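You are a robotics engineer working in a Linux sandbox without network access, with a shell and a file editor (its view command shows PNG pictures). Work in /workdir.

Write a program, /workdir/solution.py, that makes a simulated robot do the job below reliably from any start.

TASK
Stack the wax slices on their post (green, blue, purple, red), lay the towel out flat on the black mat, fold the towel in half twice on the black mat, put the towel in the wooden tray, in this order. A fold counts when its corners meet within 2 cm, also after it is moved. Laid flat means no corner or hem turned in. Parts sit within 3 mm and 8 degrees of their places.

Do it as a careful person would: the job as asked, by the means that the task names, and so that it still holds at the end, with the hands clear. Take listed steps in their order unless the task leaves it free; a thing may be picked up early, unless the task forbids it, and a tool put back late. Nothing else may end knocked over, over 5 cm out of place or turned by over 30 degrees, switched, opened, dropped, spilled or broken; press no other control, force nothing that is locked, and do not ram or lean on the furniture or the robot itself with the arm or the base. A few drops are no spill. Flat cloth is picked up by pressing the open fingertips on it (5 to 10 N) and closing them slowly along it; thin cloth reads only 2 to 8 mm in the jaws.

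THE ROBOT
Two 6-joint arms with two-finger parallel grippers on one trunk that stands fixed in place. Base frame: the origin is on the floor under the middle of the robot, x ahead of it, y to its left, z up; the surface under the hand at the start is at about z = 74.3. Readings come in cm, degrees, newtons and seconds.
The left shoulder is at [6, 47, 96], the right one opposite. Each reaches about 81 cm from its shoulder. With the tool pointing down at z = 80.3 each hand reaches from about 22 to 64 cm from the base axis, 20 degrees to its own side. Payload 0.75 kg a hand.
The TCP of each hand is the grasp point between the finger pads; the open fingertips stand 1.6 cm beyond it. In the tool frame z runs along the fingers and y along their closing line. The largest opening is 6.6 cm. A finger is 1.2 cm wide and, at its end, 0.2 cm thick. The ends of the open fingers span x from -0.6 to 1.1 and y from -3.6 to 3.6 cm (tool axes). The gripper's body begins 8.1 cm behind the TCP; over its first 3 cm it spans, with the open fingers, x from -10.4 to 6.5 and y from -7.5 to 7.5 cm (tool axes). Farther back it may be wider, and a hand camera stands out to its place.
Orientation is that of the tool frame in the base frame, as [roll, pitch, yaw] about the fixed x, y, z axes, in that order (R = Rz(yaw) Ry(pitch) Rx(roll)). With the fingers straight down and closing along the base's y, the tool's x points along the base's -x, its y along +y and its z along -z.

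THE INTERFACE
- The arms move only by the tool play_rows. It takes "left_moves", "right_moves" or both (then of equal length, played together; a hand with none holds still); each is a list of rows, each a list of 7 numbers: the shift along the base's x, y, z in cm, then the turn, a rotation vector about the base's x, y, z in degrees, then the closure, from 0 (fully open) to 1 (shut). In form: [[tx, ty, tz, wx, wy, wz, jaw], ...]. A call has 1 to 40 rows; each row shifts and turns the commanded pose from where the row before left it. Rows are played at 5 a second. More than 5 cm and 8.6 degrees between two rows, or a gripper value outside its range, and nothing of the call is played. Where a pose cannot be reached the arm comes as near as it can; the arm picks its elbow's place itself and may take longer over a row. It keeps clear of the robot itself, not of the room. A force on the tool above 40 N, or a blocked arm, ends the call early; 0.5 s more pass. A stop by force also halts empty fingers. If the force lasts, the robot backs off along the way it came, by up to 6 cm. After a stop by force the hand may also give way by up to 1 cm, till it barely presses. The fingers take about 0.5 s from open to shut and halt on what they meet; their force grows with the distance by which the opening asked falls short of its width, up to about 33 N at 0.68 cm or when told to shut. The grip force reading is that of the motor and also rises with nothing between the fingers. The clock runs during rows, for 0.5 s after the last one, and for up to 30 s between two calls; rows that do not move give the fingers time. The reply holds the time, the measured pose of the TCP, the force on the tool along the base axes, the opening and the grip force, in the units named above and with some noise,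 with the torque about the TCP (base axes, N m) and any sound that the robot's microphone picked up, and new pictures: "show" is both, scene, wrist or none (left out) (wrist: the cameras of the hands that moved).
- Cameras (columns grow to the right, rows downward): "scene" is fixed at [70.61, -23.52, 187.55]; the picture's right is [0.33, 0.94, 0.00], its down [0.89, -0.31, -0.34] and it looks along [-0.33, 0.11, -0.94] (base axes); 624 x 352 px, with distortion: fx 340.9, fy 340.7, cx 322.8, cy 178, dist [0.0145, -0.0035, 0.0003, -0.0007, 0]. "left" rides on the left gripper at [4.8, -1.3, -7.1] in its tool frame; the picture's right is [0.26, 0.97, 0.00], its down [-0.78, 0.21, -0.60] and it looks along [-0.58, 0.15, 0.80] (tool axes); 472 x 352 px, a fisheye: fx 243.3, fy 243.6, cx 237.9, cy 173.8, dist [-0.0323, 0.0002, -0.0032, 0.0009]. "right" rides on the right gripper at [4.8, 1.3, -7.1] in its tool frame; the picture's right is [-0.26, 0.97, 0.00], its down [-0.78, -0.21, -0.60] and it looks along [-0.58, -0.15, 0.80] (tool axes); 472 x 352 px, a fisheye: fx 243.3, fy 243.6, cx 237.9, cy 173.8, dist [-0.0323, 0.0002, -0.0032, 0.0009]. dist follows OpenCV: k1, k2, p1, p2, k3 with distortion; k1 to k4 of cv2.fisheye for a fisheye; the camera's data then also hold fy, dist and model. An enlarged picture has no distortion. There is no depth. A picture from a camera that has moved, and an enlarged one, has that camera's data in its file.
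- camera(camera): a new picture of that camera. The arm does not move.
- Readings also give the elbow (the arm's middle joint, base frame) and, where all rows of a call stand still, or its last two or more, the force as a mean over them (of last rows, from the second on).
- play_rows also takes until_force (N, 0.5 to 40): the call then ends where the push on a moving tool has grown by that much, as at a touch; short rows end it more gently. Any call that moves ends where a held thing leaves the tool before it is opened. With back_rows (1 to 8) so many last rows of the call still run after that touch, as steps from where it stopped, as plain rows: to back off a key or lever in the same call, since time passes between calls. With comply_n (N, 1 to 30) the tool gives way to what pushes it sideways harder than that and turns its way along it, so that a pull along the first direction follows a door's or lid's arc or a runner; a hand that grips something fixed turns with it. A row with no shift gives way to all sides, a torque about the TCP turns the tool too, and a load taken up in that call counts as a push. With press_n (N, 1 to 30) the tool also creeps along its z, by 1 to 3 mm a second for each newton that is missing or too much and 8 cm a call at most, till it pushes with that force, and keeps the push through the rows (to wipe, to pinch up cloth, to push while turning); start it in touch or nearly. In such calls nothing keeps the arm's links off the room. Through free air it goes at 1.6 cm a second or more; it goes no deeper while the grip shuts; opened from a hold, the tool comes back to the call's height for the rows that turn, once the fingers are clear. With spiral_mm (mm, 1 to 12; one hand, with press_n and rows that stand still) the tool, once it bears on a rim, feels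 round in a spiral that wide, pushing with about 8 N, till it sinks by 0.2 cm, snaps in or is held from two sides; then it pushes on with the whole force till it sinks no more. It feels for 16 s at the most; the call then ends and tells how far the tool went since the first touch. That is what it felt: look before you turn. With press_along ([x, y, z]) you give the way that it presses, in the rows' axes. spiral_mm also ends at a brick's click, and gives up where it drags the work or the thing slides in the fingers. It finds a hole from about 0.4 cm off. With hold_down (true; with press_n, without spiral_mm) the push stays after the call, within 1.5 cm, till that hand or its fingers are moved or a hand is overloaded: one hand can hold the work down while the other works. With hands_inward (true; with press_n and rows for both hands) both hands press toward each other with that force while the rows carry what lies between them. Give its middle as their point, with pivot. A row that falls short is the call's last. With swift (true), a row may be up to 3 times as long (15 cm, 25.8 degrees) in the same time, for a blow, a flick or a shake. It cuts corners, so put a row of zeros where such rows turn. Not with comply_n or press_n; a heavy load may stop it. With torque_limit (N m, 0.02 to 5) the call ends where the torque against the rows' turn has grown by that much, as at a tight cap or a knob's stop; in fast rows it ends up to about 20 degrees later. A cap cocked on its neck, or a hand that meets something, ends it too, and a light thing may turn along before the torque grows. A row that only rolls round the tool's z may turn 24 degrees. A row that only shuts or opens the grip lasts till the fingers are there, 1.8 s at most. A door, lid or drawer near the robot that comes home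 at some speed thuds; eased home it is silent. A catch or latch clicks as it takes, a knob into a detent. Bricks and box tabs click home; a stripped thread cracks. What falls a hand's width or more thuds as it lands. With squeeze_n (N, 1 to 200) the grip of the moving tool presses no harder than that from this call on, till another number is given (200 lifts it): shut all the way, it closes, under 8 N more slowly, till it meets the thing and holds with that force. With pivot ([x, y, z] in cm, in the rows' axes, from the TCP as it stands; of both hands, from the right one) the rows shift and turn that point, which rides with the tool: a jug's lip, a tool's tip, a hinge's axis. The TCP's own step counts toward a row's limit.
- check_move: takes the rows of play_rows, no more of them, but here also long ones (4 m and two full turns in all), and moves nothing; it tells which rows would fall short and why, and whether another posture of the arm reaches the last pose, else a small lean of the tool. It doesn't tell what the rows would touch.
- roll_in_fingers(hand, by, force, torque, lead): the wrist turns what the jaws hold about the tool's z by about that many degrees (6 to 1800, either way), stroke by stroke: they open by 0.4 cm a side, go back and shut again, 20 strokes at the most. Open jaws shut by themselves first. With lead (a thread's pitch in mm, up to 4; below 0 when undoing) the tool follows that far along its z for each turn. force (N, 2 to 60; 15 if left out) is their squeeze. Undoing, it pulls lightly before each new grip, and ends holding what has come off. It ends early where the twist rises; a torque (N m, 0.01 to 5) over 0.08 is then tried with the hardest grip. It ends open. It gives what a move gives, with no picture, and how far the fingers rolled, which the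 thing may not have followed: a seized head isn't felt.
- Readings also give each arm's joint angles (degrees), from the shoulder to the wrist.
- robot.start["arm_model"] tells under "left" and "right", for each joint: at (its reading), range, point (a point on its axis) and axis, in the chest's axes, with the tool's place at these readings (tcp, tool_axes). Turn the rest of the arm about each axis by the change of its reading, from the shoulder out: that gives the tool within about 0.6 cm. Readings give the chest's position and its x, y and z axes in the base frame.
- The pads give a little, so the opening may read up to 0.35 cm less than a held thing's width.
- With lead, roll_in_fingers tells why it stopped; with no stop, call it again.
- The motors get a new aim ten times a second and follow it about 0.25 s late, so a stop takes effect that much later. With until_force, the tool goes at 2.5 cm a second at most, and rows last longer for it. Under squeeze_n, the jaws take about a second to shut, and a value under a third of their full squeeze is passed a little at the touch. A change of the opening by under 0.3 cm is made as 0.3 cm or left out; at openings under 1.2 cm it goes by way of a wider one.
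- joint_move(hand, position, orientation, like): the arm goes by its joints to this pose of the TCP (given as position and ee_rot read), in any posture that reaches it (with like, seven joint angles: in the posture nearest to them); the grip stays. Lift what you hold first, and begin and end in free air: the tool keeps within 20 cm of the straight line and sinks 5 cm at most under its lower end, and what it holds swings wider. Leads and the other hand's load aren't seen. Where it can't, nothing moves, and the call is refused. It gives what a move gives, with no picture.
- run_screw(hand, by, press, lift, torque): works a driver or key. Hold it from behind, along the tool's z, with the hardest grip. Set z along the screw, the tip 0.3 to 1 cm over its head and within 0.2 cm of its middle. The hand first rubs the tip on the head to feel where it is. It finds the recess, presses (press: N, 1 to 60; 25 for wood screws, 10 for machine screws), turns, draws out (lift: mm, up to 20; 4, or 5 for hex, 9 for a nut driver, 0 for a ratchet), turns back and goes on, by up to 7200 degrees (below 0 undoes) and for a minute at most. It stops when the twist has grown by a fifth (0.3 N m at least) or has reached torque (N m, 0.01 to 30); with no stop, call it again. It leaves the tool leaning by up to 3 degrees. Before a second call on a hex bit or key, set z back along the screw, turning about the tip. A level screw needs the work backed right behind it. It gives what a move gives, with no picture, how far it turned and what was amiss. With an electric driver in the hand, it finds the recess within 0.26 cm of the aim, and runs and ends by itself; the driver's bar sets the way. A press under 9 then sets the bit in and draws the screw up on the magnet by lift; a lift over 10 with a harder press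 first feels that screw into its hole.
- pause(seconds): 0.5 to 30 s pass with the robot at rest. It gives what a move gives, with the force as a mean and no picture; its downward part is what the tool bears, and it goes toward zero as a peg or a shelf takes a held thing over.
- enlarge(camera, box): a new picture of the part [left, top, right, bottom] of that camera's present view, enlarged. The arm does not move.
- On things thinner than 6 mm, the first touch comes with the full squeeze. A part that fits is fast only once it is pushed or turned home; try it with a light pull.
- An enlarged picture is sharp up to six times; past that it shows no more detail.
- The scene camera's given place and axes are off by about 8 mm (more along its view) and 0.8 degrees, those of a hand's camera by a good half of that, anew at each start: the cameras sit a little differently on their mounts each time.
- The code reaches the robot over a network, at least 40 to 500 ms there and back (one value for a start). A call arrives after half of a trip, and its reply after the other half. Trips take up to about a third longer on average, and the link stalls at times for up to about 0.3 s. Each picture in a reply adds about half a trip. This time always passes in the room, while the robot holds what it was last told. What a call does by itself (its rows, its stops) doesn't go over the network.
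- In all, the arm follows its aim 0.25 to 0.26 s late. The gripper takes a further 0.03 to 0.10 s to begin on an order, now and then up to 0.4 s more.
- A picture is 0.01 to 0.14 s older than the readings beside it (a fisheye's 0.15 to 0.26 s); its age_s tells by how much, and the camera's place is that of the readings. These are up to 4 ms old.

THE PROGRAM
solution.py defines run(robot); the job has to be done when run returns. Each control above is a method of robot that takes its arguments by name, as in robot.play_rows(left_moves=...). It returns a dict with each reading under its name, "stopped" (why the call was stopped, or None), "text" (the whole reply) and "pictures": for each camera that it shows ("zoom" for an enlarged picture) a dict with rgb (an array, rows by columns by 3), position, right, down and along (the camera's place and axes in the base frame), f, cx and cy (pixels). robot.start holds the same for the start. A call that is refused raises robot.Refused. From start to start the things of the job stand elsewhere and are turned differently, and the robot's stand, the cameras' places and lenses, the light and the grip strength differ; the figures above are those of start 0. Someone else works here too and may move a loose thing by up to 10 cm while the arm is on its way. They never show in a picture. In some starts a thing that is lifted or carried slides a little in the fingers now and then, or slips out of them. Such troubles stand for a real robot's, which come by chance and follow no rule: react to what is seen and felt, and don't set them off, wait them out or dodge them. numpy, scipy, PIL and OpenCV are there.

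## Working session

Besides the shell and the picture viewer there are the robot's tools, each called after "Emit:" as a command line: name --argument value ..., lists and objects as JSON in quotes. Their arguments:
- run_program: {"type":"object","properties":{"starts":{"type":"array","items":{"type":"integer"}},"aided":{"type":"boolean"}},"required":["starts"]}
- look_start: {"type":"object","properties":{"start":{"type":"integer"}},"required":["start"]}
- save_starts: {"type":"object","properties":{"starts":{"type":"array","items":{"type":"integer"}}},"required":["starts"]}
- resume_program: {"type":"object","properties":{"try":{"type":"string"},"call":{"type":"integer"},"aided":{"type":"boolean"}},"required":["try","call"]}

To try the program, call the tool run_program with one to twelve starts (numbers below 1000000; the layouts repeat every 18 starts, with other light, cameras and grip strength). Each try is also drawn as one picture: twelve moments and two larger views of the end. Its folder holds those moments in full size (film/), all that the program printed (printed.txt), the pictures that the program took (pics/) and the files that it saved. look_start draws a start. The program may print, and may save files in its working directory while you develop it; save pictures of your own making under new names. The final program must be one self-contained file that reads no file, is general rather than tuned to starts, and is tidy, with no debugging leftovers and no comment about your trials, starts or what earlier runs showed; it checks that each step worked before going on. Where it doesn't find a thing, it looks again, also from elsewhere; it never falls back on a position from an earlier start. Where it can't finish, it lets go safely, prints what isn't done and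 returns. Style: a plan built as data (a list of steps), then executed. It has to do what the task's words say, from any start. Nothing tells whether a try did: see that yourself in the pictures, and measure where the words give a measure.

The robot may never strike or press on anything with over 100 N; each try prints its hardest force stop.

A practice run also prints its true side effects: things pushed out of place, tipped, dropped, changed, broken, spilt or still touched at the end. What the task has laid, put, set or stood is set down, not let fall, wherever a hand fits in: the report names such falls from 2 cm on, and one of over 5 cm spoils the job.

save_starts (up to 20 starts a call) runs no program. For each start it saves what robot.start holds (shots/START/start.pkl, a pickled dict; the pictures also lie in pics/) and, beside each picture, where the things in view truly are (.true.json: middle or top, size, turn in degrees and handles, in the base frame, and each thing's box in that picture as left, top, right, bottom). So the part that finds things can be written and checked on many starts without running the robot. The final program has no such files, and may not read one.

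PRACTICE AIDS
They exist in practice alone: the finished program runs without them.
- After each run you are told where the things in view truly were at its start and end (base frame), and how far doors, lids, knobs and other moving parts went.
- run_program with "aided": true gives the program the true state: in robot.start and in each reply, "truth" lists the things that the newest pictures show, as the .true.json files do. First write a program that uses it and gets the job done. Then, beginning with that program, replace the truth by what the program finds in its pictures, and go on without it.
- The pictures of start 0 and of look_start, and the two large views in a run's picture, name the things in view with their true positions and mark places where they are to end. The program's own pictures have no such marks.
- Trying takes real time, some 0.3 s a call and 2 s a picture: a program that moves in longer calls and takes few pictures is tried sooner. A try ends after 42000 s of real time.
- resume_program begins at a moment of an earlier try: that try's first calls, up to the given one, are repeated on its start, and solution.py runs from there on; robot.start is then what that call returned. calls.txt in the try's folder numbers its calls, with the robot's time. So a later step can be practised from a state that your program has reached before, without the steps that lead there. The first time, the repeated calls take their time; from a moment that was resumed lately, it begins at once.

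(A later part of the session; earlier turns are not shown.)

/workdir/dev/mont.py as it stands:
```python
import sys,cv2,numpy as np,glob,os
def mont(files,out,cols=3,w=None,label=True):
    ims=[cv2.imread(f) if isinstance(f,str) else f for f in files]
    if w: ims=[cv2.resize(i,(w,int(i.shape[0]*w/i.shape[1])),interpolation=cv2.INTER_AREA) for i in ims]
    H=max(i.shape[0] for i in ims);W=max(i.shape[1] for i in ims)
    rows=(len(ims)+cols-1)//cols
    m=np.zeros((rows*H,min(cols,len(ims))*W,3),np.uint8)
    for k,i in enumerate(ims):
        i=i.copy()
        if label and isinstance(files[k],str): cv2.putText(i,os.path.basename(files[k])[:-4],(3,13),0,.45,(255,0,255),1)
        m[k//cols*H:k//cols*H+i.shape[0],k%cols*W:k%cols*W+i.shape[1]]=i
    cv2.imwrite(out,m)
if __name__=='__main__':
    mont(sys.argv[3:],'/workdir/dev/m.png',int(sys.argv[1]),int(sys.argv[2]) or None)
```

```bash
cd /workdir && cat src/g_plan.py dev/e12.py dev/e13.py; for s in 30 31 32 41; do echo "== $s"; tail -12 runs/016_start$s/printed.txt | cut -c1-220; done
```

```text
# ---------------------------------------------------------------- the plan

def survey(rig):
    """Finds the things that the hands have to keep clear of."""
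    look_for_tray(rig)
    look_for_post(rig)
    heap = look_for_heap(rig).box
    rig.tub_rim = Rectangle(heap.middle, heap.size + 1.5, heap.yaw).border(TUB_RIM)
    return True


# `do` and `check` tell whether they worked, `release` frees the hands if not. A step that `builds_on`
# the one before is tried again only while the check of that one still holds; else the plan goes back.
Step = namedtuple("Step", "name do check release tries builds_on", defaults=[False])

PLAN = [
    Step("find the black mat", calibrate, lambda rig: rig.mat is not None, let_go, 2),
    Step("find the tray, the post and the towel", survey, lambda rig: rig.post is not None, let_go, 2),
    *[Step(f"stack the {wax.colour} slice", partial(stack, wax=wax), partial(is_stacked, wax=wax), put_slice_aside, 6)
      for wax in SLICES],
    Step("lay the towel out flat", lay_flat, lies_flat, let_go, 3),
    Step("fold the towel once", first_fold, partial(is_folded, size=(TOWEL_LENGTH, TOWEL_WIDTH / 2)), let_go, 6, True),
    Step("fold the towel again", second_fold, partial(is_folded, size=(TOWEL_LENGTH / 2, TOWEL_WIDTH / 2)), let_go, 6, True),
    Step("put the towel in the tray", put_in_tray, is_in_tray, let_go, 4, True),
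]


def attempt(rig, *actions):
    """Whether all the actions work, one after the other."""
    try:
        return all(action(rig) for action in actions)
    except (Failure, rig.robot.Refused) as trouble:
        print(trouble)
        return False


def execute(rig, plan):
    """Works through a plan; returns the steps that are left undone."""
    index, tries = 0, [step.tries for step in plan]
    while index < len(plan) and tries[index]:
        step = plan[index]
        tries[index] -= 1
        if attempt(rig, step.do, step.check):
            index += 1
            continue
        attempt(rig, step.release)
        while plan[index].builds_on and not attempt(rig, plan[index - 1].check):
            index -= 1
    return plan[index:]


def run(robot):
    rig = Rig(robot)
    undone = execute(rig, PLAN)
    attempt(rig, park)
    print("Not done: " + ", ".join(step.name for step in undone) if undone else "All steps are done.")
# the whole plan, with the true offsets logged after each step, and inspection pictures
def corners(): return np.array(TRUTH['towel']['own_corners'])
ABCD=[0,1,2,3]
def inspect(rig,spots):
    for swing,lean,d in ((-28,20,30),(28,20,30)):
        rig.follow({a:[a.viewing(at_height(p,75.3),d,swing,lean)]*3 for a,p in spots.items()},step=4.5)
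        for a,p in spots.items(): rig.look(a,at=box_round(at_height(p,74.3),6,2.7))
def told(step):
    def do(rig):
        print('STEP',step.name); ok=step.do(rig); print('DID',step.name,ok); return ok
    def check(rig):
        ok=step.check(rig); print('CHECK',step.name,ok)
        if 'slice' in step.name and 'rings' in TRUTH:
            p=np.array(TRUTH['stepped ring post']['centre'])-[0,0,4.72]; print('RINGS',[np.array(o['centre'])-p for o in TRUTH['rings']],p)
        if 'towel' not in TRUTH: return ok
        c=corners()
        if 'flat' in step.name and ok:
            o=np.argsort(c[:,0]); A,D=sorted(o[:2],key=lambda j:-c[j,1]); B,C=sorted(o[2:],key=lambda j:-c[j,1]); ABCD[:]=A,B,C,D; print('ABCD',*ABCD); print('LAID',c[ABCD].tolist(),TRUTH['towel'].get('lies_open'))
        if step.name.startswith(('fold','put')):
            A,B,C,D=c[ABCD]
            print('OFFSETS',step.name.replace(' ','_'),'B-A',B-A,'C-D',C-D,'D-A',D-A,'max %.1f'%max(length((p-q)[:2]) for p in c for q in c))
            if ok and INSPECT: inspect(rig,{rig.left:A,rig.right:D} if 'once' in step.name else {(rig.left if A[1]>0 else rig.right):A}); park(rig)
        return ok
    return step._replace(do=do,check=check)
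INSPECT=True
PLAN=[told(s) for s in PLAN]
_run=run
def run(robot): _run(Spy(robot))
# release variants, three cycles; use after e12.py
import sys,random
INSPECT=False
VAR=dict(n=-1)
_release_pose,_set_down,_lay_flat=release_pose,set_down,lay_flat
def release_pose(rig,arm,place,facing,inward,best_tilt=28):
    p=_release_pose(rig,arm,place,facing,inward,best_tilt); p.inward=inward; return p
def track(rig,arms,label):
    for arm in list(arms)[:1]: rig.look(arm)
    print('TRACK',label,corners()[ABCD].tolist(),[a.pose.place.round(2).tolist() for a in arms])
def set_down(rig,poses,widest=FULL_OPENING):
    by=sys._getframe(1).f_code.co_name
    if by=='lay': return _set_down(rig,poses,widest)
    if by=='put_in_tray': track(rig,poses,'dragged'); return _set_down(rig,poses,widest)
    v=VAR[by]
    for h in (0.9,0):
        for arm in poses: arm.take_up_lag()
        rig.follow({arm:[p.but(shift=h*UP)]*2 for arm,p in poses.items()},step=1.3)
    print('GOAL',[p.place.round(2).tolist() for p in poses.values()]); track(rig,poses,'down')
    inner={arm:np.sign(p.axes[:2,1]@p.inward)*p.axes[:,1] for arm,p in poses.items()}
    if v=='pin':
        rig.follow({arm:[p]*2+[p.but(opening=o,shift=-min(o+.6,5.6)/2*inner[arm]) for o in (0,1.3,2,2.6,3.2,3.8,4.4,5,5.6,5.6)] for arm,p in poses.items()},press_n=2,press_along=[0,0,-1])
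    elif v=='still':
        rig.follow({arm:[p.but(opening=o,shift=-min(o+.6,5.6)/2*inner[arm]+.4*UP) for o in (0,1.3,2,2.6,3.2,3.8,4.4,5,5.6,5.6)] for arm,p in poses.items()})
    elif v=='narrow':
        rig.follow({arm:[p.but(opening=2.2,shift=.6*UP)]*3 for arm,p in poses.items()})
    else:
        rig.follow({arm:[p.but(opening=o,shift=(.5+o/2*abs(p.axes[2,1]))*UP) for o in (1.8,3.4,5,6.6,6.6)] for arm,p in poses.items()})
    track(rig,poses,'open')
    rig.follow({arm:[arm.aim.but(shift=h*UP,opening=max(arm.aim.opening,min(2*h-1,6.6))) for h in (1,2,3,4,4)] for arm in poses})
    track(rig,poses,'up')
    rig.follow({arm:[arm.aim.but(shift=6*UP,opening=FULL_OPENING)] for arm in poses},step=2)
_pick=pick
def pick(rig,*p):
    ok=_pick(rig,*p)
    if ok and sys._getframe(1).f_code.co_name in('second_fold','put_in_tray'): track(rig,[p[0].arm],'picked')
    return ok
def choose(rig):
    global TENSION,HOLD_FROM_CORNER
    VAR['n']+=1; k=VAR.setdefault('k',int(abs(rig.lenses['scene'].position[0])*100))+VAR['n']; R=('pin','still','narrow','wide'); r=random.Random(k)
    VAR.update(first_fold=R[k%4],second_fold=R[(k+VAR['k']//4)%4]); TENSION=r.choice((0.5,1.6)); HOLD_FROM_CORNER=r.choice((4.2,7.0))
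    print('VARIANT',VAR['first_fold'],VAR['second_fold'],TENSION,HOLD_FROM_CORNER); return True
def zoomed(step):
    def check(rig):
        ok=step.check(rig); A,B,C,D=corners()[ABCD]
        if ok and 'flat' not in step.name:
            for p in ((A,D) if 'once' in step.name else (A,)): rig.look(at=box_round(at_height(p,75.3),7))
        return ok
    return step._replace(check=check)
PLAN=PLAN[:6]+([Step('choose',choose,lambda rig:True,let_go,1)]+[zoomed(s) for s in PLAN[6:]])*3
_attempt=attempt
def attempt(rig,*a):
    return time.time()-_t0<6000 and _attempt(rig,*a)
== 30
== 31
== 32
== 41
```

```bash
cd /workdir && ls runs/016_start30 runs/016_start33; cat dev/sum.py; cat dev/lib.py | head -60
```

```text
runs/016_start30:
calls.txt
film
film.png
log.txt
pics
printed.txt
rec.pkl
solution.py
state.pkl

runs/016_start33:
calls.txt
film
film.png
log.txt
pics
printed.txt
rec.pkl
solution.py
state.pkl
from lib import *
import re
for r in runs(sys.argv[1]):
    if len(sys.argv)>2 and r.split('start')[-1] not in sys.argv[2].split(','): continue
    L=open(r+'/log.txt').read().split('\n'); out=[]; pend={}
    for l in L:
        m=re.match(r'  #(\d+) t=\S+ rt=\d+ (\w) .* op (\S+) gf (\S+)',l)
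        if m:
            if m[2] in pend: out.append(f"{pend.pop(m[2])}>{m[3]}")
            if 'press_n' in l: pend[m[2]]=f"#{m[1]}{m[2]}:{m[3]}/{float(m[4]):.0f}"
            if 'left the tool' in l and 'press_n' not in l and f'({dict(l="left",r="right")[m[2]]} hand' in l: out.append(f'LOST#{m[1]}{m[2]}')
            if 'out of reach' in l: out.append(f'REACH#{m[1]}')
        elif l.startswith('TAUT'): out.append(f'T{float(l.split()[1]):.0f}')
        elif l.startswith(('STEP','mat')): out.append('| '+l)
    print(r.split('start')[-1],*out)
import glob,pickle,sys,os
for _f in sorted(glob.glob('/workdir/src/*.py')): exec(compile(open(_f).read(),_f,'exec'))
from mont import mont
np.set_printoptions(precision=2,suppress=True,linewidth=170)
def records(run,kind):
    out=[]
    with open(run+'/rec.pkl','rb') as f:
        while True:
            try: r=pickle.load(f)
            except Exception: break
            if r['kind']!=kind: continue
            if kind=='view':
                v=View.__new__(View); v.__dict__=r['view']; v.rgb=np.ascontiguousarray(cv2.imdecode(v.rgb,1)[...,::-1]); r['view']=v
                if r['pose']: r['pose']=Pose(**r['pose'])
            out.append(r)
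    return out
def runs(n): return sorted(glob.glob(f'/workdir/runs/{int(n):03d}_*'),key=lambda s:int(''.join(c for c in s.split('start')[-1].split('_')[0] if c.isdigit()) or 0))
def tag(img,text):
    img=np.ascontiguousarray(img[...,::-1]); cv2.putText(img,text,(3,20),0,.7,(255,0,255),2); return img
```

```bash
cd /workdir && for s in 30 31 32 33 34 35 36 37 38 39 40 41; do echo "== $s"; grep -E "^(VARIANT|OFFSETS|LAID|CHECK.*False|DID.*False|Not done|All)" runs/016_start$s/log.txt | sed 's/fold_the_towel_//;s/put_the_towel_in_the_//;s/OFFSETS//' | cut -c1-150; grep -E "^  #" runs/016_start$s/log.txt | tail -1 | cut -c1-30; done
```

```text
== 30
VARIANT narrow narrow 0.5 4.2
LAID [[29.8, 15.1, 74.8], [57.8, 15.5, 75.0], [57.0, -19.3, 75.3], [29.0, -21.0, 74.6]] 1.0
 once B-A [0.3 0.3 0.6] C-D [-0.9  2.2  1. ] D-A [ -1.3 -36.1  -0.2] max 36.4
 again B-A [0.6 1.1 0.5] C-D [-2.5  0.7 -1.2] D-A [ 0.8 -0.3  1.8] max 2.6
 tray B-A [0.2 0.6 0.4] C-D [-2.2  0.2 -1. ] D-A [ 0.4 -1.1  1.8] max 2.5
VARIANT wide wide 0.5 7.0
LAID [[29.6, 16.5, 74.8], [57.1, 15.9, 75.1], [56.8, -19.8, 74.8], [29.2, -19.5, 75.2]] 1.0
 once B-A [ 0.1 -0.8  1.3] C-D [0.2 1.  0.8] D-A [  0.4 -36.1   0.5] max 36.1
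DID fold the towel again False
 once B-A [ 0.1 -0.8  1.3] C-D [0.2 1.  0.8] D-A [  0.4 -36.1   0.5] max 36.1
DID fold the towel again False
 once B-A [ 0.1 -0.8  1.3] C-D [0.2 1.  0.8] D-A [  0.4 -36.1   0.5] max 36.1
DID fold the towel again False
 once B-A [ 0.1 -0.8  1.3] C-D [0.2 1.  0.8] D-A [  0.4 -36.1   0.5] max 36.1
DID fold the towel again False
 once B-A [ 0.1 -0.8  1.3] C-D [0.2 1.  0.8] D-A [  0.4 -36.1   0.5] max 36.1
DID fold the towel again False
 once B-A [ 0.1 -0.8  1.3] C-D [0.2 1.  0.8] D-A [  0.4 -36.1   0.5] max 36.1
DID fold the towel again False
 once B-A [ 0.1 -0.8  1.3] C-D [0.2 1.  0.8] D-A [  0.4 -36.1   0.5] max 36.1
Not done: fold the towel again, put the towel in the tray, choose, lay the towel out flat, fold the towel once, fold the towel again, put the towel in
  #381 view 144 scene [[29.7, 
== 31
DID stack the red slice False
VARIANT wide wide 1.6 4.2
LAID [[29.1, 14.9, 74.6], [56.8, 16.3, 74.7], [56.6, -18.8, 74.9], [28.6, -20.4, 74.6]] 1.0
 once B-A [0.7 0.1 0.6] C-D [0.1 2.2 0.9] D-A [ -0.7 -36.    0. ] max 36.1
DID fold the towel again False
 once B-A [0.7 0.1 0.6] C-D [0.1 2.2 0.9] D-A [ -0.7 -36.    0. ] max 36.1
DID fold the towel again False
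 once B-A [0.7 0.1 0.6] C-D [0.1 2.2 0.9] D-A [ -0.7 -36.    0. ] max 36.1
DID fold the towel again False
 once B-A [0.7 0.1 0.6] C-D [0.1 2.2 0.9] D-A [ -0.7 -36.    0. ] max 36.1
DID fold the towel again False
 once B-A [0.7 0.1 0.6] C-D [0.1 2.2 0.9] D-A [ -0.7 -36.    0. ] max 36.1
DID fold the towel again False
 once B-A [0.7 0.1 0.6] C-D [0.1 2.2 0.9] D-A [ -0.7 -36.    0. ] max 36.1
DID fold the towel again False
 once B-A [0.7 0.1 0.6] C-D [0.1 2.2 0.9] D-A [ -0.7 -36.    0. ] max 36.1
Not done: fold the towel again, put the towel in the tray, choose, lay the towel out flat, fold the towel once, fold the towel again, put the towel in
  #276 view 105 scene [[29.4, 
== 32
VARIANT pin pin 0.5 7.0
LAID [[29.4, 16.4, 74.6], [56.8, 14.1, 75.9], [56.4, -20.7, 74.6], [28.6, -19.7, 74.6]] 1.0
 once B-A [-0.7 -0.1  0.5] C-D [-0.5  1.9  0.8] D-A [ -2.6 -35.9   0. ] max 36.0
DID fold the towel again False
 once B-A [-0.7 -0.1  0.5] C-D [-0.5  1.9  0.8] D-A [ -2.6 -35.9   0. ] max 36.0
DID fold the towel again False
 once B-A [-0.7 -0.1  0.5] C-D [-0.5  1.9  0.8] D-A [ -2.6 -35.9   0. ] max 36.0
DID fold the towel again False
 once B-A [-0.7 -0.1  0.5] C-D [-0.5  1.9  0.8] D-A [ -2.6 -35.9   0. ] max 36.0
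DID fold the towel again False
 once B-A [-0.7 -0.1  0.5] C-D [-0.5  1.9  0.8] D-A [ -2.6 -35.9   0. ] max 36.0
DID fold the towel again False
 once B-A [-0.7 -0.1  0.5] C-D [-0.5  1.9  0.8] D-A [ -2.6 -35.9   0. ] max 36.0
DID fold the towel again False
 once B-A [-0.7 -0.1  0.5] C-D [-0.5  1.9  0.8] D-A [ -2.6 -35.9   0. ] max 36.0
Not done: fold the towel again, put the towel in the tray, choose, lay the towel out flat, fold the towel once, fold the towel again, put the towel in
  #226 view 95 scene [[29.9, 1
== 33
CHECK stack the red slice False
VARIANT narrow wide 1.6 4.2
LAID [[30.9, 15.6, 74.6], [58.1, 15.1, 75.2], [56.3, -18.6, 75.6], [28.7, -20.3, 74.6]] 1.0
 once B-A [ 0.7 -0.4  0.6] C-D [-0.4  1.7  0.5] D-A [ -2.2 -36.    0. ] max 36.1
 again B-A [1.1 0.4 0.6] C-D [-0.1  0.8 -0.4] D-A [0.3 1.  2.2] max 1.8
 tray B-A [1.1 0.4 0.6] C-D [ 0.3  1.  -0.6] D-A [ 0.  -0.1  2. ] max 1.2
VARIANT wide pin 0.5 7.0
LAID [[33.0, 17.5, 74.6], [60.4, 14.9, 74.6], [57.0, -19.0, 75.2], [29.3, -18.5, 74.6]] 0.99
 once B-A [ 0.1 -0.6  0.6] C-D [0.3 1.8 0.9] D-A [ -4.7 -35.7   0. ] max 36.0
 again B-A [1.  0.4 0.5] C-D [ 0.5  0.  -0.7] D-A [0.  1.2 1.7] max 1.3
 tray B-A [ 0.7 -0.1  0.6] C-D [ 1.2  1.3 -0.4] D-A [-1.1 -0.9  1.5] max 2.0
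VARIANT pin still 1.6 4.2
LAID [[28.9, 16.6, 74.9], [56.3, 15.4, 75.8], [55.9, -19.9, 75.0], [28.2, -19.3, 74.6]] 1.0
 once B-A [0.1 0.4 0.5] C-D [-0.2  1.7  0.6] D-A [ -1.4 -35.7  -0.2] max 36.1
 again B-A [0.  0.1 0.6] C-D [ 0.4  1.4 -1.3] D-A [-0.2  0.7  2.1] max 2.1
 tray B-A [0.2 0.  0.6] C-D [ 0.6  1.8 -0.9] D-A [ 0.1 -0.4  2.1] max 1.9
All steps are done.
  #472 view 176 scene [[39.3, 
== 34
VARIANT wide narrow 1.6 4.2
LAID [[28.9, 4.9, 74.6], [55.8, 5.5, 74.7], [56.9, -30.3, 75.3], [29.1, -31.3, 74.9]] 1.0
 once B-A [ 1.5 -0.1  0.6] C-D [-0.2  1.8  0.7] D-A [  0.  -36.1   0.3] max 36.1
 again B-A [ 1.4 -0.2  0.5] C-D [ 0.   1.  -1.1] D-A [0.  0.5 1.2] max 2.2
 tray B-A [ 1.2 -0.4  0.5] C-D [ 0.4  1.1 -0.6] D-A [-0.7 -0.8  1.4] max 1.9
VARIANT pin wide 0.5 7.0
LAID [[28.7, 4.0, 74.6], [56.7, 4.9, 74.9], [56.7, -30.5, 75.8], [29.4, -32.2, 74.6]] 1.0
 once B-A [1.4 0.8 0.9] C-D [-0.6  2.3  0.4] D-A [  0.3 -36.    0. ] max 36.8
 again B-A [1.5 1.  0.3] C-D [-0.3 -0.4 -0.6] D-A [-0.6  1.8  1.7] max 2.4
 tray B-A [1.5 0.5 0.5] C-D [ 0.4  0.4 -0.4] D-A [-1.3 -0.5  1.7] max 3.0
VARIANT still pin 1.6 4.2
LAID [[28.9, 4.0, 74.6], [55.9, 5.4, 74.7], [56.9, -30.2, 75.7], [29.5, -32.0, 75.0]] 1.0
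 once B-A [ 1.2 -0.3  0.6] C-D [-1.   2.1  0.2] D-A [  0.5 -36.1   0.1] max 36.1
 again B-A [1.3 0.  0.6] C-D [-1.   0.4 -0.7] D-A [-0.3  0.2  1.5] max 2.7
 tray B-A [1.3 0.2 0.6] C-D [-0.5  0.3 -0.5] D-A [-0.8 -1.3  1.2] max 2.9
All steps are done.
  #454 view 165 scene [[34.4, 
== 35
VARIANT pin narrow 1.6 7.0
LAID [[30.1, 8.7, 75.0], [56.8, 7.7, 74.9], [57.5, -27.9, 74.8], [30.6, -26.9, 74.9]] 1.0
 once B-A [ 0.4 -1.1  0.6] C-D [-0.9  1.2  0.5] D-A [  0.4 -36.    0.3] max 36.0
 again B-A [0.8 0.3 0.4] C-D [-0.6  0.9 -0.7] D-A [ 0.7 -0.6  1.7] max 1.1
CHECK put the towel in the tray False
 tray B-A [1.1 0.7 0.5] C-D [ 0.3  1.2 -0.5] D-A [ 0.1 -0.3  1.5] max 1.4
CHECK fold the towel again False
 again B-A [1.1 0.7 0.5] C-D [ 0.3  1.2 -0.5] D-A [ 0.1 -0.3  1.5] max 1.4
CHECK fold the towel once False
 once B-A [1.1 0.7 0.5] C-D [ 0.3  1.2 -0.5] D-A [ 0.1 -0.3  1.5] max 1.4
CHECK lay the towel out flat False
LAID [[29.1, 8.0, 74.6], [56.5, 7.1, 75.9], [56.9, -28.0, 74.7], [29.0, -27.5, 74.8]] 1.0
 once B-A [0.8 1.2 0.1] C-D [0.5 1.7 0.3] D-A [ -0.6 -34.5   0.3] max 35.7
 again B-A [0.8 1.3 0.1] C-D [ 1.2  0.9 -0.5] D-A [1.6 0.8 1.4] max 3.3
CHECK put the towel in the tray False
 tray B-A [0.8 0.5 0.5] C-D [ 1.5  1.8 -0.1] D-A [ 0.7 -0.6  1.3] max 2.5
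CHECK fold the towel again False
 again B-A [0.8 0.5 0.5] C-D [ 1.5  1.8 -0.1] D-A [ 0.7 -0.6  1.3] max 2.5
CHECK fold the towel once False
 once B-A [0.8 0.5 0.5] C-D [ 1.5  1.8 -0.1] D-A [ 0.7 -0.6  1.3] max 2.5
CHECK lay the towel out flat False
LAID [[29.6, 7.8, 74.6], [56.8, 8.5, 75.0], [56.9, -26.6, 75.1], [29.2, -28.2, 74.6]] 1.0
 once B-A [ 1.6 -0.4  0.7] C-D [-0.3  1.1  0.7] D-A [  1.2 -35.7   0. ] max 35.7
 again B-A [ 1.3 -0.6  0.6] C-D [-1.9  2.  -0.5] D-A [ 2.  -2.2  1.9] max 3.0
CHECK put the towel in the tray False
 tray B-A [ 1.2 -0.3  0.6] C-D [-1.9  1.8 -0.3] D-A [ 2.2 -2.6  1.8] max 3.4
CHECK fold the towel again False
 again B-A [ 1.2 -0.3  0.6] C-D [-1.9  1.8 -0.3] D-A [ 2.2 -2.6  1.8] max 3.4
CHECK fold the towel once False
 once B-A [ 1.2 -0.3  0.6] C-D [-1.9  1.8 -0.3] D-A [ 2.2 -2.6  1.8] max 3.4
CHECK lay the towel out flat False
Not done: lay the towel out flat, fold the towel once, fold the towel again, put the towel in the tray, choose, lay the towel out flat, fold the towel
  #510 view 185 scene [[38.3, 
== 36
VARIANT narrow still 1.6 7.0
LAID [[30.4, 11.0, 74.6], [58.0, 9.7, 74.6], [56.5, -25.6, 75.3], [28.8, -24.6, 74.6]] 1.0
 once B-A [ 0.6 -0.1  0.8] C-D [-0.4  2.1  0.5] D-A [ -2.  -35.9   0. ] max 36.0
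 again B-A [1.1 0.8 0.5] C-D [-0.3  0.5 -0.5] D-A [0.7 0.3 2.1] max 1.4
 tray B-A [0.5 0.2 0.5] C-D [ 0.6  0.9 -0.5] D-A [-0.4 -0.7  2.2] max 1.3
VARIANT wide narrow 0.5 4.2
LAID [[28.8, 10.9, 74.6], [56.5, 11.6, 75.1], [58.4, -23.6, 75.4], [30.9, -25.2, 74.6]] 1.0
 once B-A [0.3 0.1 0.6] C-D [0.  2.2 1.4] D-A [  1.5 -35.9   0. ] max 36.0
 again B-A [ 0.6 -0.3  0.6] C-D [ 0.2  1.  -1. ] D-A [0.4 0.7 2.2] max 2.0
 tray B-A [ 0.5 -1.   0.6] C-D [ 1.4  2.  -1.1] D-A [-0.7 -0.7  2.1] max 2.4
VARIANT pin wide 0.5 4.2
LAID [[28.9, 10.9, 74.6], [57.0, 10.0, 74.8], [56.9, -25.5, 75.3], [29.8, -25.1, 74.7]] 1.0
 once B-A [0.6 0.1 0.7] C-D [0.7 2.2 1.3] D-A [ -0.1 -35.8   0.1] max 35.9
DID fold the towel again False
 once B-A [ 0.7 -0.9  0.7] C-D [ 1.4 -0.4  0.7] D-A [ -0.1 -35.5   0. ] max 35.9
DID fold the towel again False
 once B-A [ 0.1 -2.1  0.8] C-D [ 1.8 -0.8  0.5] D-A [ -0.2 -35.6   0.1] max 36.4
DID fold the towel again False
 once B-A [ 0.1 -2.1  0.8] C-D [ 2.6 -1.5  0.4] D-A [ -0.3 -35.4   0.1] max 37.0
DID fold the towel again False
 once B-A [ 0.  -2.3  0.8] C-D [ 3.1 -1.7  1.2] D-A [ -0.3 -35.4   0.1] max 37.2
DID fold the towel again False
 once B-A [ 0.  -2.3  0.8] C-D [ 3.1 -1.7  1.2] D-A [ -0.3 -35.4   0.1] max 37.2
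DID fold the towel again False
CHECK fold the towel once False
 once B-A [-0.8 -3.6  0.7] C-D [ 4.2 -3.1 -0.1] D-A [ -0.2 -35.1   0. ] max 38.4
CHECK lay the towel out flat False
LAID [[29.5, 9.8, 74.6], [57.0, 10.5, 75.5], [57.7, -24.5, 75.4], [29.7, -26.2, 74.7]] 1.0
Not done: lay the towel out flat, fold the towel once, fold the towel again, put the towel in the tray
  #667 view 226 scene [[29.7, 
== 37
VARIANT narrow wide 1.6 7.0
LAID [[34.7, 15.2, 74.6], [62.0, 15.8, 75.2], [63.5, -19.2, 74.7], [36.2, -20.0, 75.8]] 1.0
 once B-A [ 1.5 -0.1  0.7] C-D [-0.2  2.2 -0.2] D-A [  1.6 -35.8   1.1] max 35.8
 again B-A [ 1.6 -0.1  0.6] C-D [ 0.5  0.5 -0.1] D-A [-0.1 -0.7  1.1] max 1.8
 tray B-A [ 1.9 -0.2  0.7] C-D [0.9 0.5 0.2] D-A [-0.5 -1.3  0.8] max 2.6
VARIANT wide pin 1.6 7.0
LAID [[34.3, 15.4, 75.1], [61.7, 15.9, 74.7], [62.5, -19.5, 75.0], [34.5, -20.8, 74.6]] 1.0
 once B-A [ 1.4 -0.6  0.2] C-D [0.9 1.3 0.8] D-A [  0.9 -36.1  -0.4] max 36.1
 again B-A [1.6 0.3 0.3] C-D [ 0.5  0.3 -0.7] D-A [0.6 1.5 1.3] max 2.1
 tray B-A [ 1.4 -0.2  0.4] C-D [ 2.2  0.6 -0.4] D-A [-0.9  0.9  1.1] max 2.5
VARIANT pin still 0.5 7.0
LAID [[34.6, 15.4, 74.7], [62.3, 15.4, 74.7], [62.5, -20.0, 74.8], [35.0, -20.8, 74.6]] 1.0
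 once B-A [1.6 0.4 0.5] C-D [0.6 2.2 1.5] D-A [  0.8 -35.9  -0.1] max 36.3
 again B-A [ 1.4 -0.6  0.5] C-D [ 1.   1.3 -1.9] D-A [-0.5  1.5  1.8] max 3.5
 tray B-A [ 1.  -1.   0.5] C-D [ 2.2  1.6 -0.4] D-A [-1.2  1.   2.2] max 3.6
All steps are done.
  #525 view 186 scene [[39.3, 
== 38
VARIANT wide wide 1.6 7.0
LAID [[34.1, 11.6, 74.9], [61.4, 10.8, 74.7], [62.1, -23.5, 74.7], [34.2, -24.4, 74.6]] 0.99
 once B-A [ 1.3 -1.1  0.4] C-D [0.9 1.7 0.7] D-A [  1.3 -36.2  -0.2] max 36.2
 again B-A [ 1.6 -0.5  0.4] C-D [ 0.2  0.1 -0.7] D-A [0.9 0.  1.6] max 1.7
 tray B-A [ 1.8 -0.4  0.2] C-D [ 1.1  0.9 -0.7] D-A [ 0.1 -1.5  1.4] max 2.0
VARIANT pin pin 1.6 4.2
LAID [[34.0, 10.6, 74.6], [61.0, 10.4, 75.9], [62.1, -24.7, 75.4], [34.8, -25.2, 74.6]] 1.0
 once B-A [-1.  1.  0.] C-D [-1.3  3.   0. ] D-A [ -0.5 -35.9   0. ] max 36.9
DID fold the towel again False
 once B-A [-0.9  0.4  0.1] C-D [-1.3  0.9  0.1] D-A [ -0.5 -35.5   0. ] max 35.9
CHECK fold the towel again False
 again B-A [-1.1  0.3  0.2] C-D [-0.8  1.1 -1.8] D-A [-1.7  0.9  2.2] max 3.2
CHECK fold the towel once False
 once B-A [-1.1  0.3  0.2] C-D [-0.8  1.1 -1.8] D-A [-1.7  0.9  2.2] max 3.2
CHECK lay the towel out flat False
LAID [[33.8, 10.1, 75.3], [60.8, 10.8, 75.3], [63.1, -24.0, 74.6], [35.6, -25.7, 75.2]] 1.0
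 once B-A [ 1.8 -0.3 -0.1] C-D [0.6 1.7 0.1] D-A [  2.8 -35.8  -0.2] max 35.9
 again B-A [ 1.7 -0.5  0.1] C-D [ 0.6  1.4 -0.3] D-A [ 0.4 -1.8  1.1] max 1.8
 tray B-A [ 1.8 -0.2  0. ] C-D [ 1.6  1.8 -0.3] D-A [ 0.5 -1.3  0.8] max 2.4
VARIANT still still 1.6 4.2
LAID [[33.2, 10.7, 74.8], [60.9, 10.0, 75.7], [62.5, -24.5, 75.5], [35.2, -25.2, 75.5]] 1.0
Not done: lay the towel out flat, fold the towel once, fold the towel again, put the towel in the tray
  #706 view 222 scene [[62.5, 
== 39
VARIANT narrow wide 1.6 7.0
LAID [[29.0, 7.8, 74.6], [56.5, 6.8, 75.2], [56.8, -28.5, 74.6], [29.8, -27.5, 74.6]] 1.0
 once B-A [ 1.7 -0.3  0.6] C-D [0.1 1.6 0.6] D-A [  0.3 -35.8   0. ] max 35.8
 again B-A [ 1.7 -0.2  0.6] C-D [ 0.   0.8 -0.5] D-A [ 0.7 -0.4  1.7] max 1.7
 tray B-A [2.3 0.9 0.4] C-D [ 0.6  1.6 -0.6] D-A [ 1.  -0.3  1.7] max 2.5
VARIANT wide pin 1.6 4.2
LAID [[30.6, 7.1, 74.6], [57.6, 7.4, 74.6], [57.7, -28.4, 74.8], [30.4, -28.6, 74.6]] 1.0
 once B-A [3.  1.  0.6] C-D [0.1 2.  1. ] D-A [ -0.2 -35.7   0. ] max 36.8
 again B-A [3.5 1.9 0.3] C-D [-0.4 -0.4 -0.8] D-A [0.4 2.6 0.8] max 4.0
 tray B-A [2.4 2.1 0.6] C-D [ 0.8  0.9 -0.4] D-A [-1.8  0.1  0.8] max 4.7
VARIANT pin still 1.6 7.0
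LAID [[28.9, 6.3, 74.6], [56.1, 7.3, 75.7], [58.9, -27.5, 74.8], [31.3, -29.6, 74.6]] 1.0
 once B-A [1.1 0.8 0.7] C-D [0.2 2.3 0.9] D-A [  2.7 -35.7   0. ] max 36.5
 again B-A [1.3 0.6 0.6] C-D [ 0.7  1.3 -1.4] D-A [-0.2  1.1  2.2] max 2.5
 tray B-A [1.3 0.7 0.6] C-D [ 0.7  1.8 -1.2] D-A [-0.6  0.4  2.2] max 2.2
All steps are done.
  #521 view 182 scene [[34.0, 
== 40
VARIANT narrow pin 0.5 4.2
LAID [[35.4, 13.1, 74.6], [62.9, 15.2, 74.7], [64.8, -20.5, 76.2], [37.4, -22.2, 75.0]] 1.0
CHECK fold the towel once False
 once B-A [-1.1 -0.8  0.5] C-D [-0.8  0.   0.5] D-A [  1.2 -35.8   0. ] max 35.8
CHECK lay the towel out flat False
LAID [[36.9, 18.3, 75.7], [64.3, 14.8, 75.5], [61.6, -20.0, 75.3], [34.6, -16.9, 74.6]] 0.98
 once B-A [-2.   0.5  0. ] C-D [0.  1.6 1. ] D-A [ -2.1 -36.1   0. ] max 36.6
DID fold the towel again False
 once B-A [-2.1  0.1  0. ] C-D [-1.8  0.6  0.3] D-A [ -1.8 -36.    0. ] max 36.1
 again B-A [-2.   0.4  0. ] C-D [-2.3  1.5 -2.4] D-A [-0.9  0.   2.5] max 3.5
 tray B-A [-1.9 -0.2  0. ] C-D [-1.9  1.6 -1.3] D-A [-1.5 -1.3  2.1] max 3.4
VARIANT wide still 1.6 4.2
LAID [[34.4, 15.1, 74.7], [62.0, 14.4, 75.2], [63.1, -20.7, 74.7], [35.6, -20.8, 74.6]] 1.0
 once B-A [ 0.3 -0.4  0.7] C-D [-0.6  1.4  0.6] D-A [  1.6 -36.2   0. ] max 36.2
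 again B-A [ 0.5 -0.3  0.6] C-D [-0.4  1.2 -2. ] D-A [ 0.6 -0.3  3. ] max 1.3
 tray B-A [ 0.6 -0.3  0.6] C-D [ 0.5  1.9 -1.6] D-A [ 0.7 -0.8  2.7] max 2.0
VARIANT pin narrow 1.6 4.2
LAID [[33.5, 14.6, 74.8], [61.2, 16.2, 75.5], [63.8, -19.3, 74.8], [36.2, -21.1, 74.6]] 1.0
 once B-A [1.  0.2 0.5] C-D [1.5 2.5 0.6] D-A [  2.4 -35.9  -0.2] max 36.1
 again B-A [1.1 0.5 0.5] C-D [ 2.2  0.9 -0.1] D-A [0.5 0.1 1.5] max 2.9
 tray B-A [1.  0.4 0.5] C-D [ 2.7  2.  -0.1] D-A [0.4 0.  1.2] max 3.7
All steps are done.
  #550 view 198 scene [[36.6, 
== 41
VARIANT still narrow 1.6 4.2
LAID [[34.2, 11.5, 74.6], [61.3, 9.6, 75.5], [61.4, -25.4, 74.9], [34.0, -24.5, 74.6]] 1.0
 once B-A [0.1 0.2 0.5] C-D [0.6 2.2 0.6] D-A [ -1.1 -35.9   0. ] max 36.1
DID fold the towel again False
 once B-A [0.1 0.2 0.5] C-D [0.6 2.2 0.6] D-A [ -1.1 -35.9   0. ] max 36.1
DID fold the towel again False
 once B-A [0.1 0.2 0.5] C-D [0.6 2.2 0.6] D-A [ -1.1 -35.9   0. ] max 36.1
DID fold the towel again False
 once B-A [0.1 0.2 0.5] C-D [0.6 2.2 0.6] D-A [ -1.1 -35.9   0. ] max 36.1
DID fold the towel again False
 once B-A [0.1 0.2 0.5] C-D [0.6 2.2 0.6] D-A [ -1.1 -35.9   0. ] max 36.1
DID fold the towel again False
 once B-A [0.1 0.2 0.5] C-D [0.6 2.2 0.6] D-A [ -1.1 -35.9   0. ] max 36.1
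DID fold the towel again False
 once B-A [0.1 0.2 0.5] C-D [0.6 2.2 0.6] D-A [ -1.1 -35.9   0. ] max 36.1
Not done: fold the towel again, put the towel in the tray, choose, lay the towel out flat, fold the towel once, fold the towel again, put the towel in
  #267 view 103 scene [[34.2, 
```

```bash
cd /workdir && for s in 31 41; do echo "== $s"; grep -n "STEP fold the towel again" -A14 runs/016_start$s/log.txt | head -32 | cut -c1-230; done; cat src/d_outline.py; sed -n 120,165p src/c_calib.py
```

```text
== 31
438:STEP fold the towel again
439-DID fold the towel again False
440-  #253 t=391.7 rt=1889 l n=2 at [28.59 60.4  99.5 ] f=31 l=1 err [-0.42 -0.58 -0.51  0.22  1.02 -0.53] F [-3.6 -2.1 -2.1] op 6.6 gf 0.0  
441-  #253 t=391.7 rt=1889 r n=2 at [ 26.72 -41.71  97.91] f=14 l=1 err [-0.24  0.3  -0.09 -0.81 -0.2   0.69] F [5.3 1.6 0.5] op 6.6 gf 0.0  
442-  #254 view 88 scene [[29.4, -20.1, 74.6], [29.5, -17.9, 75.5], [30.8, 16.0, 75.2], [30.1, 15.9, 74.6]] 0.52 76.3
443-FOLDED? (36.0, 14.0) [37.13 14.16] 88 488 4
444-CHECK fold the towel once True
445-OFFSETS fold_the_towel_once B-A [0.7 0.1 0.6] C-D [0.1 2.2 0.9] D-A [ -0.7 -36.    0. ] max 36.1
446-  #255 view 89 scene [[29.4, -20.1, 74.6], [29.5, -17.9, 75.5], [30.8, 16.0, 75.2], [30.1, 15.9, 74.6]] 0.52 76.3
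447-  #256 view 90 scene [[29.4, -20.1, 74.6], [29.5, -17.9, 75.5], [30.8, 16.0, 75.2], [30.1, 15.9, 74.6]] 0.52 76.3
448:STEP fold the towel again
449-DID fold the towel again False
450-  #257 t=393.2 rt=1892 l n=2 at [28.6  60.43 99.49] f=31 l=1 err [-0.4  -0.56 -0.52  0.28  0.93 -0.53] F [-4.1 -1.7 -2.8] op 6.6 gf 0.1  
451-  #257 t=393.2 rt=1892 r n=2 at [ 26.71 -41.72  97.9 ] f=14 l=1 err [-0.25  0.29 -0.1  -0.83 -0.1   0.57] F [3.1 1.4 1.2] op 6.6 gf 0.0  
452-  #258 view 91 scene [[29.4, -20.1, 74.6], [29.5, -17.9, 75.5], [30.8, 16.0, 75.2], [30.1, 15.9, 74.6]] 0.52 76.3
453-FOLDED? (36.0, 14.0) [37.13 14.15] 88 488 4
454-CHECK fold the towel once True
455-OFFSETS fold_the_towel_once B-A [0.7 0.1 0.6] C-D [0.1 2.2 0.9] D-A [ -0.7 -36.    0. ] max 36.1
456-  #259 view 92 scene [[29.4, -20.1, 74.6], [29.5, -17.9, 75.5], [30.8, 16.0, 75.2], [30.1, 15.9, 74.6]] 0.52 76.3
457-  #260 view 93 scene [[29.4, -20.1, 74.6], [29.5, -17.9, 75.5], [30.8, 16.0, 75.2], [30.1, 15.9, 74.6]] 0.52 76.3
458:STEP fold the towel again
459-DID fold the towel again False
460-  #261 t=394.7 rt=1897 l n=2 at [28.62 60.44 99.51] f=31 l=1 err [-0.38 -0.55 -0.5   0.28  0.93 -0.53] F [-3.5 -1.9 -1.1] op 6.6 gf 0.1  
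461-  #261 t=394.7 rt=1897 r n=2 at [ 26.7  -41.75  97.88] f=14 l=1 err [-0.25  0.27 -0.12 -0.83 -0.11  0.56] F [2.1 1.9 0.9] op 6.6 gf 0.0  
462-  #262 view 94 scene [[29.4, -20.1, 74.6], [29.5, -17.9, 75.5], [30.8, 16.0, 75.2], [30.1, 15.9, 74.6]] 0.52 76.3
463-FOLDED? (36.0, 14.0) [37.14 14.14] 88 488 4
464-CHECK fold the towel once True
465-OFFSETS fold_the_towel_once B-A [0.7 0.1 0.6] C-D [0.1 2.2 0.9] D-A [ -0.7 -36.    0. ] max 36.1
466-  #263 view 95 scene [[29.4, -20.1, 74.6], [29.5, -17.9, 75.5], [30.8, 16.0, 75.2], [30.1, 15.9, 74.6]] 0.52 76.3
467-  #264 view 96 scene [[29.4, -20.1, 74.6], [29.5, -17.9, 75.5], [30.8, 16.0, 75.2], [30.1, 15.9, 74.6]] 0.52 76.3
468:STEP fold the towel again
469-DID fold the towel again False
== 41
433:STEP fold the towel again
434-DID fold the towel again False
435-  #244 t=477.8 rt=2171 l n=2 at [ 28.88  60.45 100.54] f=30 l=2 err [-0.12 -0.57  0.5   1.32  2.08 -0.97] F [-4.5 -2.5 -2.9] op 6.57 gf 0.0  
436-  #244 t=477.8 rt=2171 r n=2 at [ 26.77 -41.68  97.7 ] f=15 l=1 err [-0.19  0.3  -0.3  -1.06  0.85  1.16] F [ 1.7  0.5 -1.8] op 6.58 gf 0.1  
437-  #245 view 86 scene [[34.2, 10.0, 74.6], [34.3, 10.2, 75.1], [33.7, -23.7, 75.2], [33.1, -25.9, 74.6]] 0.52 76.2
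438-FOLDED? (36.0, 14.0) [36.65 14.61] 89 490 4
439-CHECK fold the towel once True
440-OFFSETS fold_the_towel_once B-A [0.1 0.2 0.5] C-D [0.6 2.2 0.6] D-A [ -1.1 -35.9   0. ] max 36.1
441-  #246 view 87 scene [[34.2, 10.0, 74.6], [34.3, 10.2, 75.1], [33.7, -23.7, 75.2], [33.1, -25.9, 74.6]] 0.52 76.2
442-  #247 view 88 scene [[34.2, 10.0, 74.6], [34.3, 10.2, 75.1], [33.7, -23.7, 75.2], [33.1, -25.9, 74.6]] 0.52 76.2
443:STEP fold the towel again
444-DID fold the towel again False
445-  #248 t=480.8 rt=2177 l n=2 at [ 28.92  60.48 100.59] f=30 l=2 err [-0.07 -0.54  0.55  1.37  2.   -0.97] F [-4.2 -2.  -2.8] op 6.57 gf 0.0  
446-  #248 t=480.8 rt=2177 r n=2 at [ 26.76 -41.67  97.71] f=15 l=1 err [-0.2   0.3  -0.29 -1.06  0.85  1.15] F [ 1.8  0.7 -1. ] op 6.58 gf 0.1  
447-  #249 view 89 scene [[34.2, 10.0, 74.6], [34.3, 10.2, 75.1], [33.7, -23.7, 75.2], [33.1, -25.9, 74.6]] 0.52 76.2
448-FOLDED? (36.0, 14.0) [36.66 14.69] 89 490 4
449-CHECK fold the towel once True
450-OFFSETS fold_the_towel_once B-A [0.1 0.2 0.5] C-D [0.6 2.2 0.6] D-A [ -1.1 -35.9   0. ] max 36.1
451-  #250 view 90 scene [[34.2, 10.0, 74.6], [34.3, 10.2, 75.1], [33.7, -23.7, 75.2], [33.1, -25.9, 74.6]] 0.52 76.2
452-  #251 view 91 scene [[34.2, 10.0, 74.6], [34.3, 10.2, 75.1], [33.7, -23.7, 75.2], [33.1, -25.9, 74.6]] 0.52 76.2
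453:STEP fold the towel again
454-DID fold the towel again False
455-  #252 t=483.9 rt=2183 l n=2 at [ 28.97  60.5  100.61] f=30 l=2 err [-0.02 -0.52  0.57  1.38  2.   -0.97] F [-3.3 -1.2 -1.7] op 6.57 gf 0.1  
456-  #252 t=483.9 rt=2183 r n=2 at [ 26.76 -41.67  97.73] f=15 l=1 err [-0.2   0.3  -0.27 -0.95  0.76  1.14] F [ 2.6  0.7 -0.6] op 6.58 gf 0.1  
457-  #253 view 92 scene [[34.2, 10.0, 74.6], [34.3, 10.2, 75.1], [33.7, -23.7, 75.2], [33.1, -25.9, 74.6]] 0.52 76.2
458-FOLDED? (36.0, 14.0) [36.65 14.61] 89 489 4
459-CHECK fold the towel once True
460-OFFSETS fold_the_towel_once B-A [0.1 0.2 0.5] C-D [0.6 2.2 0.6] D-A [ -1.1 -35.9   0. ] max 36.1
461-  #254 view 93 scene [[34.2, 10.0, 74.6], [34.3, 10.2, 75.1], [33.7, -23.7, 75.2], [33.1, -25.9, 74.6]] 0.52 76.2
462-  #255 view 94 scene [[34.2, 10.0, 74.6], [34.3, 10.2, 75.1], [33.7, -23.7, 75.2], [33.1, -25.9, 74.6]] 0.52 76.2
463:STEP fold the towel again
464-DID fold the towel again False


# ---------------------------------------------------------------- seeing the towel and the tray

TOWEL_LENGTH, TOWEL_WIDTH = 36.0, 28.0
CLOTH_TOP, HEAP_TOP, TUB_RIM = MAT_TOP + 0.4, MAT_TOP + 2.2, TABLE_TOP + 5
TRAY_FLOOR, TRAY_RIM, TRAY_SIZE = 74.5, 76.4, (25.2, 21.2)


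def yellowness(rgb):
    """About 0.5 on the towel, 0.3 on wood and 0 on what is grey."""
    red, green, blue = cv2.split(cv2.GaussianBlur(rgb.astype(np.float32), (0, 0), 0.8))
    return (np.minimum(red, green) - blue) / (np.maximum(red, green) + 4)


def largest_outline(top, mask, side=4.8):
    """The outline, as base x and y, of the largest patch of a top view's mask, or None."""
    mask = cv2.morphologyEx(np.uint8(mask), cv2.MORPH_OPEN, np.ones((3, 3), np.uint8))
    contours, _ = cv2.findContours(mask, cv2.RETR_EXTERNAL, cv2.CHAIN_APPROX_NONE)
    contour = max(contours, key=cv2.contourArea, default=None)
    if contour is None or cv2.contourArea(contour) * top.cell ** 2 < 15:
        return None
    return Outline(top.low + top.cell * contour[:, 0, ::-1], side)


def fit_line(points):
    """Middle, direction and scatter of points along a line."""
    middle = points.mean(0)
    _, spread, (along, _) = np.linalg.svd(points - middle, full_matrices=False)
    return middle, along * math.copysign(1, along @ (points[-1] - points[0])), spread[1] / len(points) ** 0.5


class Corner:
    """A tip of an outline; neatness is near 1 where it is sharp and square, with straight sides."""

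    def __init__(self, sides):
        self.place = sides[0][0]
        lines = [fit_line(side[4:]) for side in sides]
        self.edges = [along for _, along, _ in lines]
        self.inward = unit(sum(self.edges))
        self.angle = math.degrees(math.acos(np.clip(self.edges[0] @ self.edges[1], -1, 1)))
        self.neatness, self.square = 0.0, False
        if 50 < self.angle < 130:
            reach = np.linalg.solve(np.column_stack(self.edges) * [1, -1], lines[1][0] - lines[0][0])
            meeting = lines[0][0] + reach[0] * self.edges[0]
            blunt = np.linalg.norm(np.vstack(sides) - meeting, axis=1).min()
            self.neatness = math.exp(-((self.angle - 87) / 18) ** 2 - (blunt / 0.9) ** 2
                                     - (max(scatter for _, _, scatter in lines) / 0.22) ** 2)
            self.square = blunt < 0.9 and abs(self.angle - 88) < 22
            if blunt < 0.6:
                self.place = meeting


class Outline:
    """A closed outline on a level plane, with its tips and the smallest rectangle round it."""

    STEP = 0.15

    def __init__(self, points, side):
        points = ndimage.gaussian_filter1d(points, 1.0, axis=0, mode="wrap")
        run = np.r_[0, np.cumsum(np.linalg.norm(np.diff(points, axis=0), axis=1))]
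        self.points = np.column_stack([np.interp(np.arange(0, run[-1], self.STEP), run, c) for c in points.T])
        self.area = cv2.contourArea(np.float32(self.points))
        middle, size, yaw = cv2.minAreaRect(np.float32(self.points))
        self.box = Rectangle(middle, sorted(size)[::-1], wrap(yaw + 90 * (size[1] > size[0]), 180))
        ahead, behind = (np.roll(self.points, n, 0) - self.points for n in (-14, 14))
        bend = wrap(np.degrees(np.arctan2(*ahead.T) - np.arctan2(*-behind.T)))
        bend *= np.sign(bend.sum())
        tips = np.flatnonzero((bend > 30) & (bend == ndimage.maximum_filter1d(bend, 31, mode="wrap")))
        steps = np.arange(round(side / self.STEP))
        self.corners = [Corner([self.points.take(i + way * steps, 0, mode="wrap") for way in (-1, 1)]) for i in tips]

    def depth(self, point):
        """How far a point lies inside the outline."""
        return cv2.pointPolygonTest(np.float32(self.points), tuple(map(float, point)), True)

    def corner_like(self, tip, inward, within):
        """The place of the nearest corner to `tip` that points the same way, or None."""
        places = [c.place for c in self.corners if length(c.place - tip) < within and c.inward @ inward > 0.75]
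        return min(places, key=lambda place: length(place - tip), default=None)

    def edge_like(self, spot, inward, within):
        """Where a line through `spot` enters the outline, or None if that is not near the spot."""
        along, across = ((self.points - spot) @ [[inward[0], -inward[1]], [inward[1], inward[0]]]).T
        depths = along[(np.abs(across) < 0.6) & (np.abs(along) < within)]
        return spot + np.percentile(depths, 25) * inward if depths.size else None


def towel_in(view, low, high, z, cell=0.15, side=4.8):
    top = TopView(view, low, high, z, cell)
    return largest_outline(top, (sample(yellowness(view.rgb), top.pixels) > 0.385) & (top.rgb[..., 0] > 70), side)


def find_tray(view, area):
    """The rim of the tray whose middle is within a rectangle, or None; parts of it may be hidden."""
    cell = 0.3
    top = TopView(view, area.corners.min(0) - 18, area.corners.max(0) + 18, TRAY_RIM, cell)
    shade, light = sample(yellowness(view.rgb), top.pixels), brightness(top.rgb)
    wood = np.float32((shade > 0.22) & (light > 60) & ~ndimage.binary_dilation(shade > 0.385, iterations=2))
    table = np.float32((shade < 0.15) & (light > 0.75 * np.percentile(light, 90)))
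    grid = np.stack(np.meshgrid(*[np.arange(-64, 65) * cell] * 2, indexing="ij"), -1)
    best, tray = 0.1, None
    for size, yaw in itertools.product((TRAY_SIZE, TRAY_SIZE[::-1]), np.arange(-45, 45, 1.5)):
        away = Rectangle((0, 0), size, yaw).outside(grid)
        inner, outer = (np.float32(band / band.sum()) for band in ((-2 < away) & (away <= 0), (0 < away) & (away < 2)))
        score = (cv2.filter2D(wood - table, -1, inner) - cv2.filter2D(wood, -1, outer)) * (area.outside(top.xy) < 0)
        if score.max() > best:
            best, tray = score.max(), Rectangle(top.xy.reshape(-1, 2)[score.argmax()], size, yaw)
    return tray
    rig.follow({arm: [arm.aim.but(place=at_height(arm.aim.place, max(arm.aim.place[2], 89))),
                      rest_pose(arm).but(opening=arm.aim.opening)]
                for arm in arms or rig.arms if length(arm.aim.place - rest_pose(arm).place) > 2}, step=4.5)


def hover(rig, poses, height=8.0):
    """Brings the hands to rest over their poses, coming from above; tells whether they got there."""
    stopped = rig.follow({arm: [pose.backed(height).but(shift=lift * UP) for lift in (5, 0, 0)]
                          for arm, pose in poses.items()}, step=4.5)
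    for arm in poses:
        arm.take_up_lag()
    return not stopped


def calibrate(rig):
    """Finds the mat, and on it the errors of the cameras and the joints."""
    rig.follow({arm: [rest_pose(arm)] for arm in rig.arms})
    scene = rig.look()
    mat = find_mat(scene)
    if mat is None:
        raise Failure("the black mat is not to be seen")
    sightings = []
    for arm in rig.arms:
        out = heading(arm.outward(mat.middle))
        shots = []
        for back, height, lean, swing in ((12, 25, 0, 0), (9, 20, 20, 15), (17, 15, 0, -10), (19, 24, 0, 10)):
            place = at_height(mat.middle - back * out, MAT_TOP + height)
            paths = {other: [rest_pose(other)] for other in rig.arms}
            paths[arm] = [arm.reaching(place, FULL_OPENING, bearing(out) + swing, lean)]
            rig.follow({a: [p[0].but(shift=2 * UP), p[0], p[0], p[0]] for a, p in paths.items()})
            shots.append((rig.look(arm), arm.reading))
        errors = [e for e in (camera_error_from_fingers(*shot) for shot in shots) if e is not None]
        if errors:
            arm.camera_error = np.median(errors, 0)
        for view, reading in shots:
            view = arm.camera_at(view, reading)
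            change = align_with_mat(view, mat, (40, 25, 12, 5, 3), (1.5, 6.0))
            if change is not None:
                view = view.moved(change)
                seen = arm.reading_at(view)
                sightings.append((arm, reading, seen.but(shift=-seen.axes @ arm.camera_error)))
    rig.mat = fit_joint_errors(mat, sightings)
    change = align_with_mat(scene, rig.mat, (12, 5, 3), (0.7, 0.5))
    if change is not None:
        rig.scene_error = change
    return len({arm for arm, _, _ in sightings}) == 2
```

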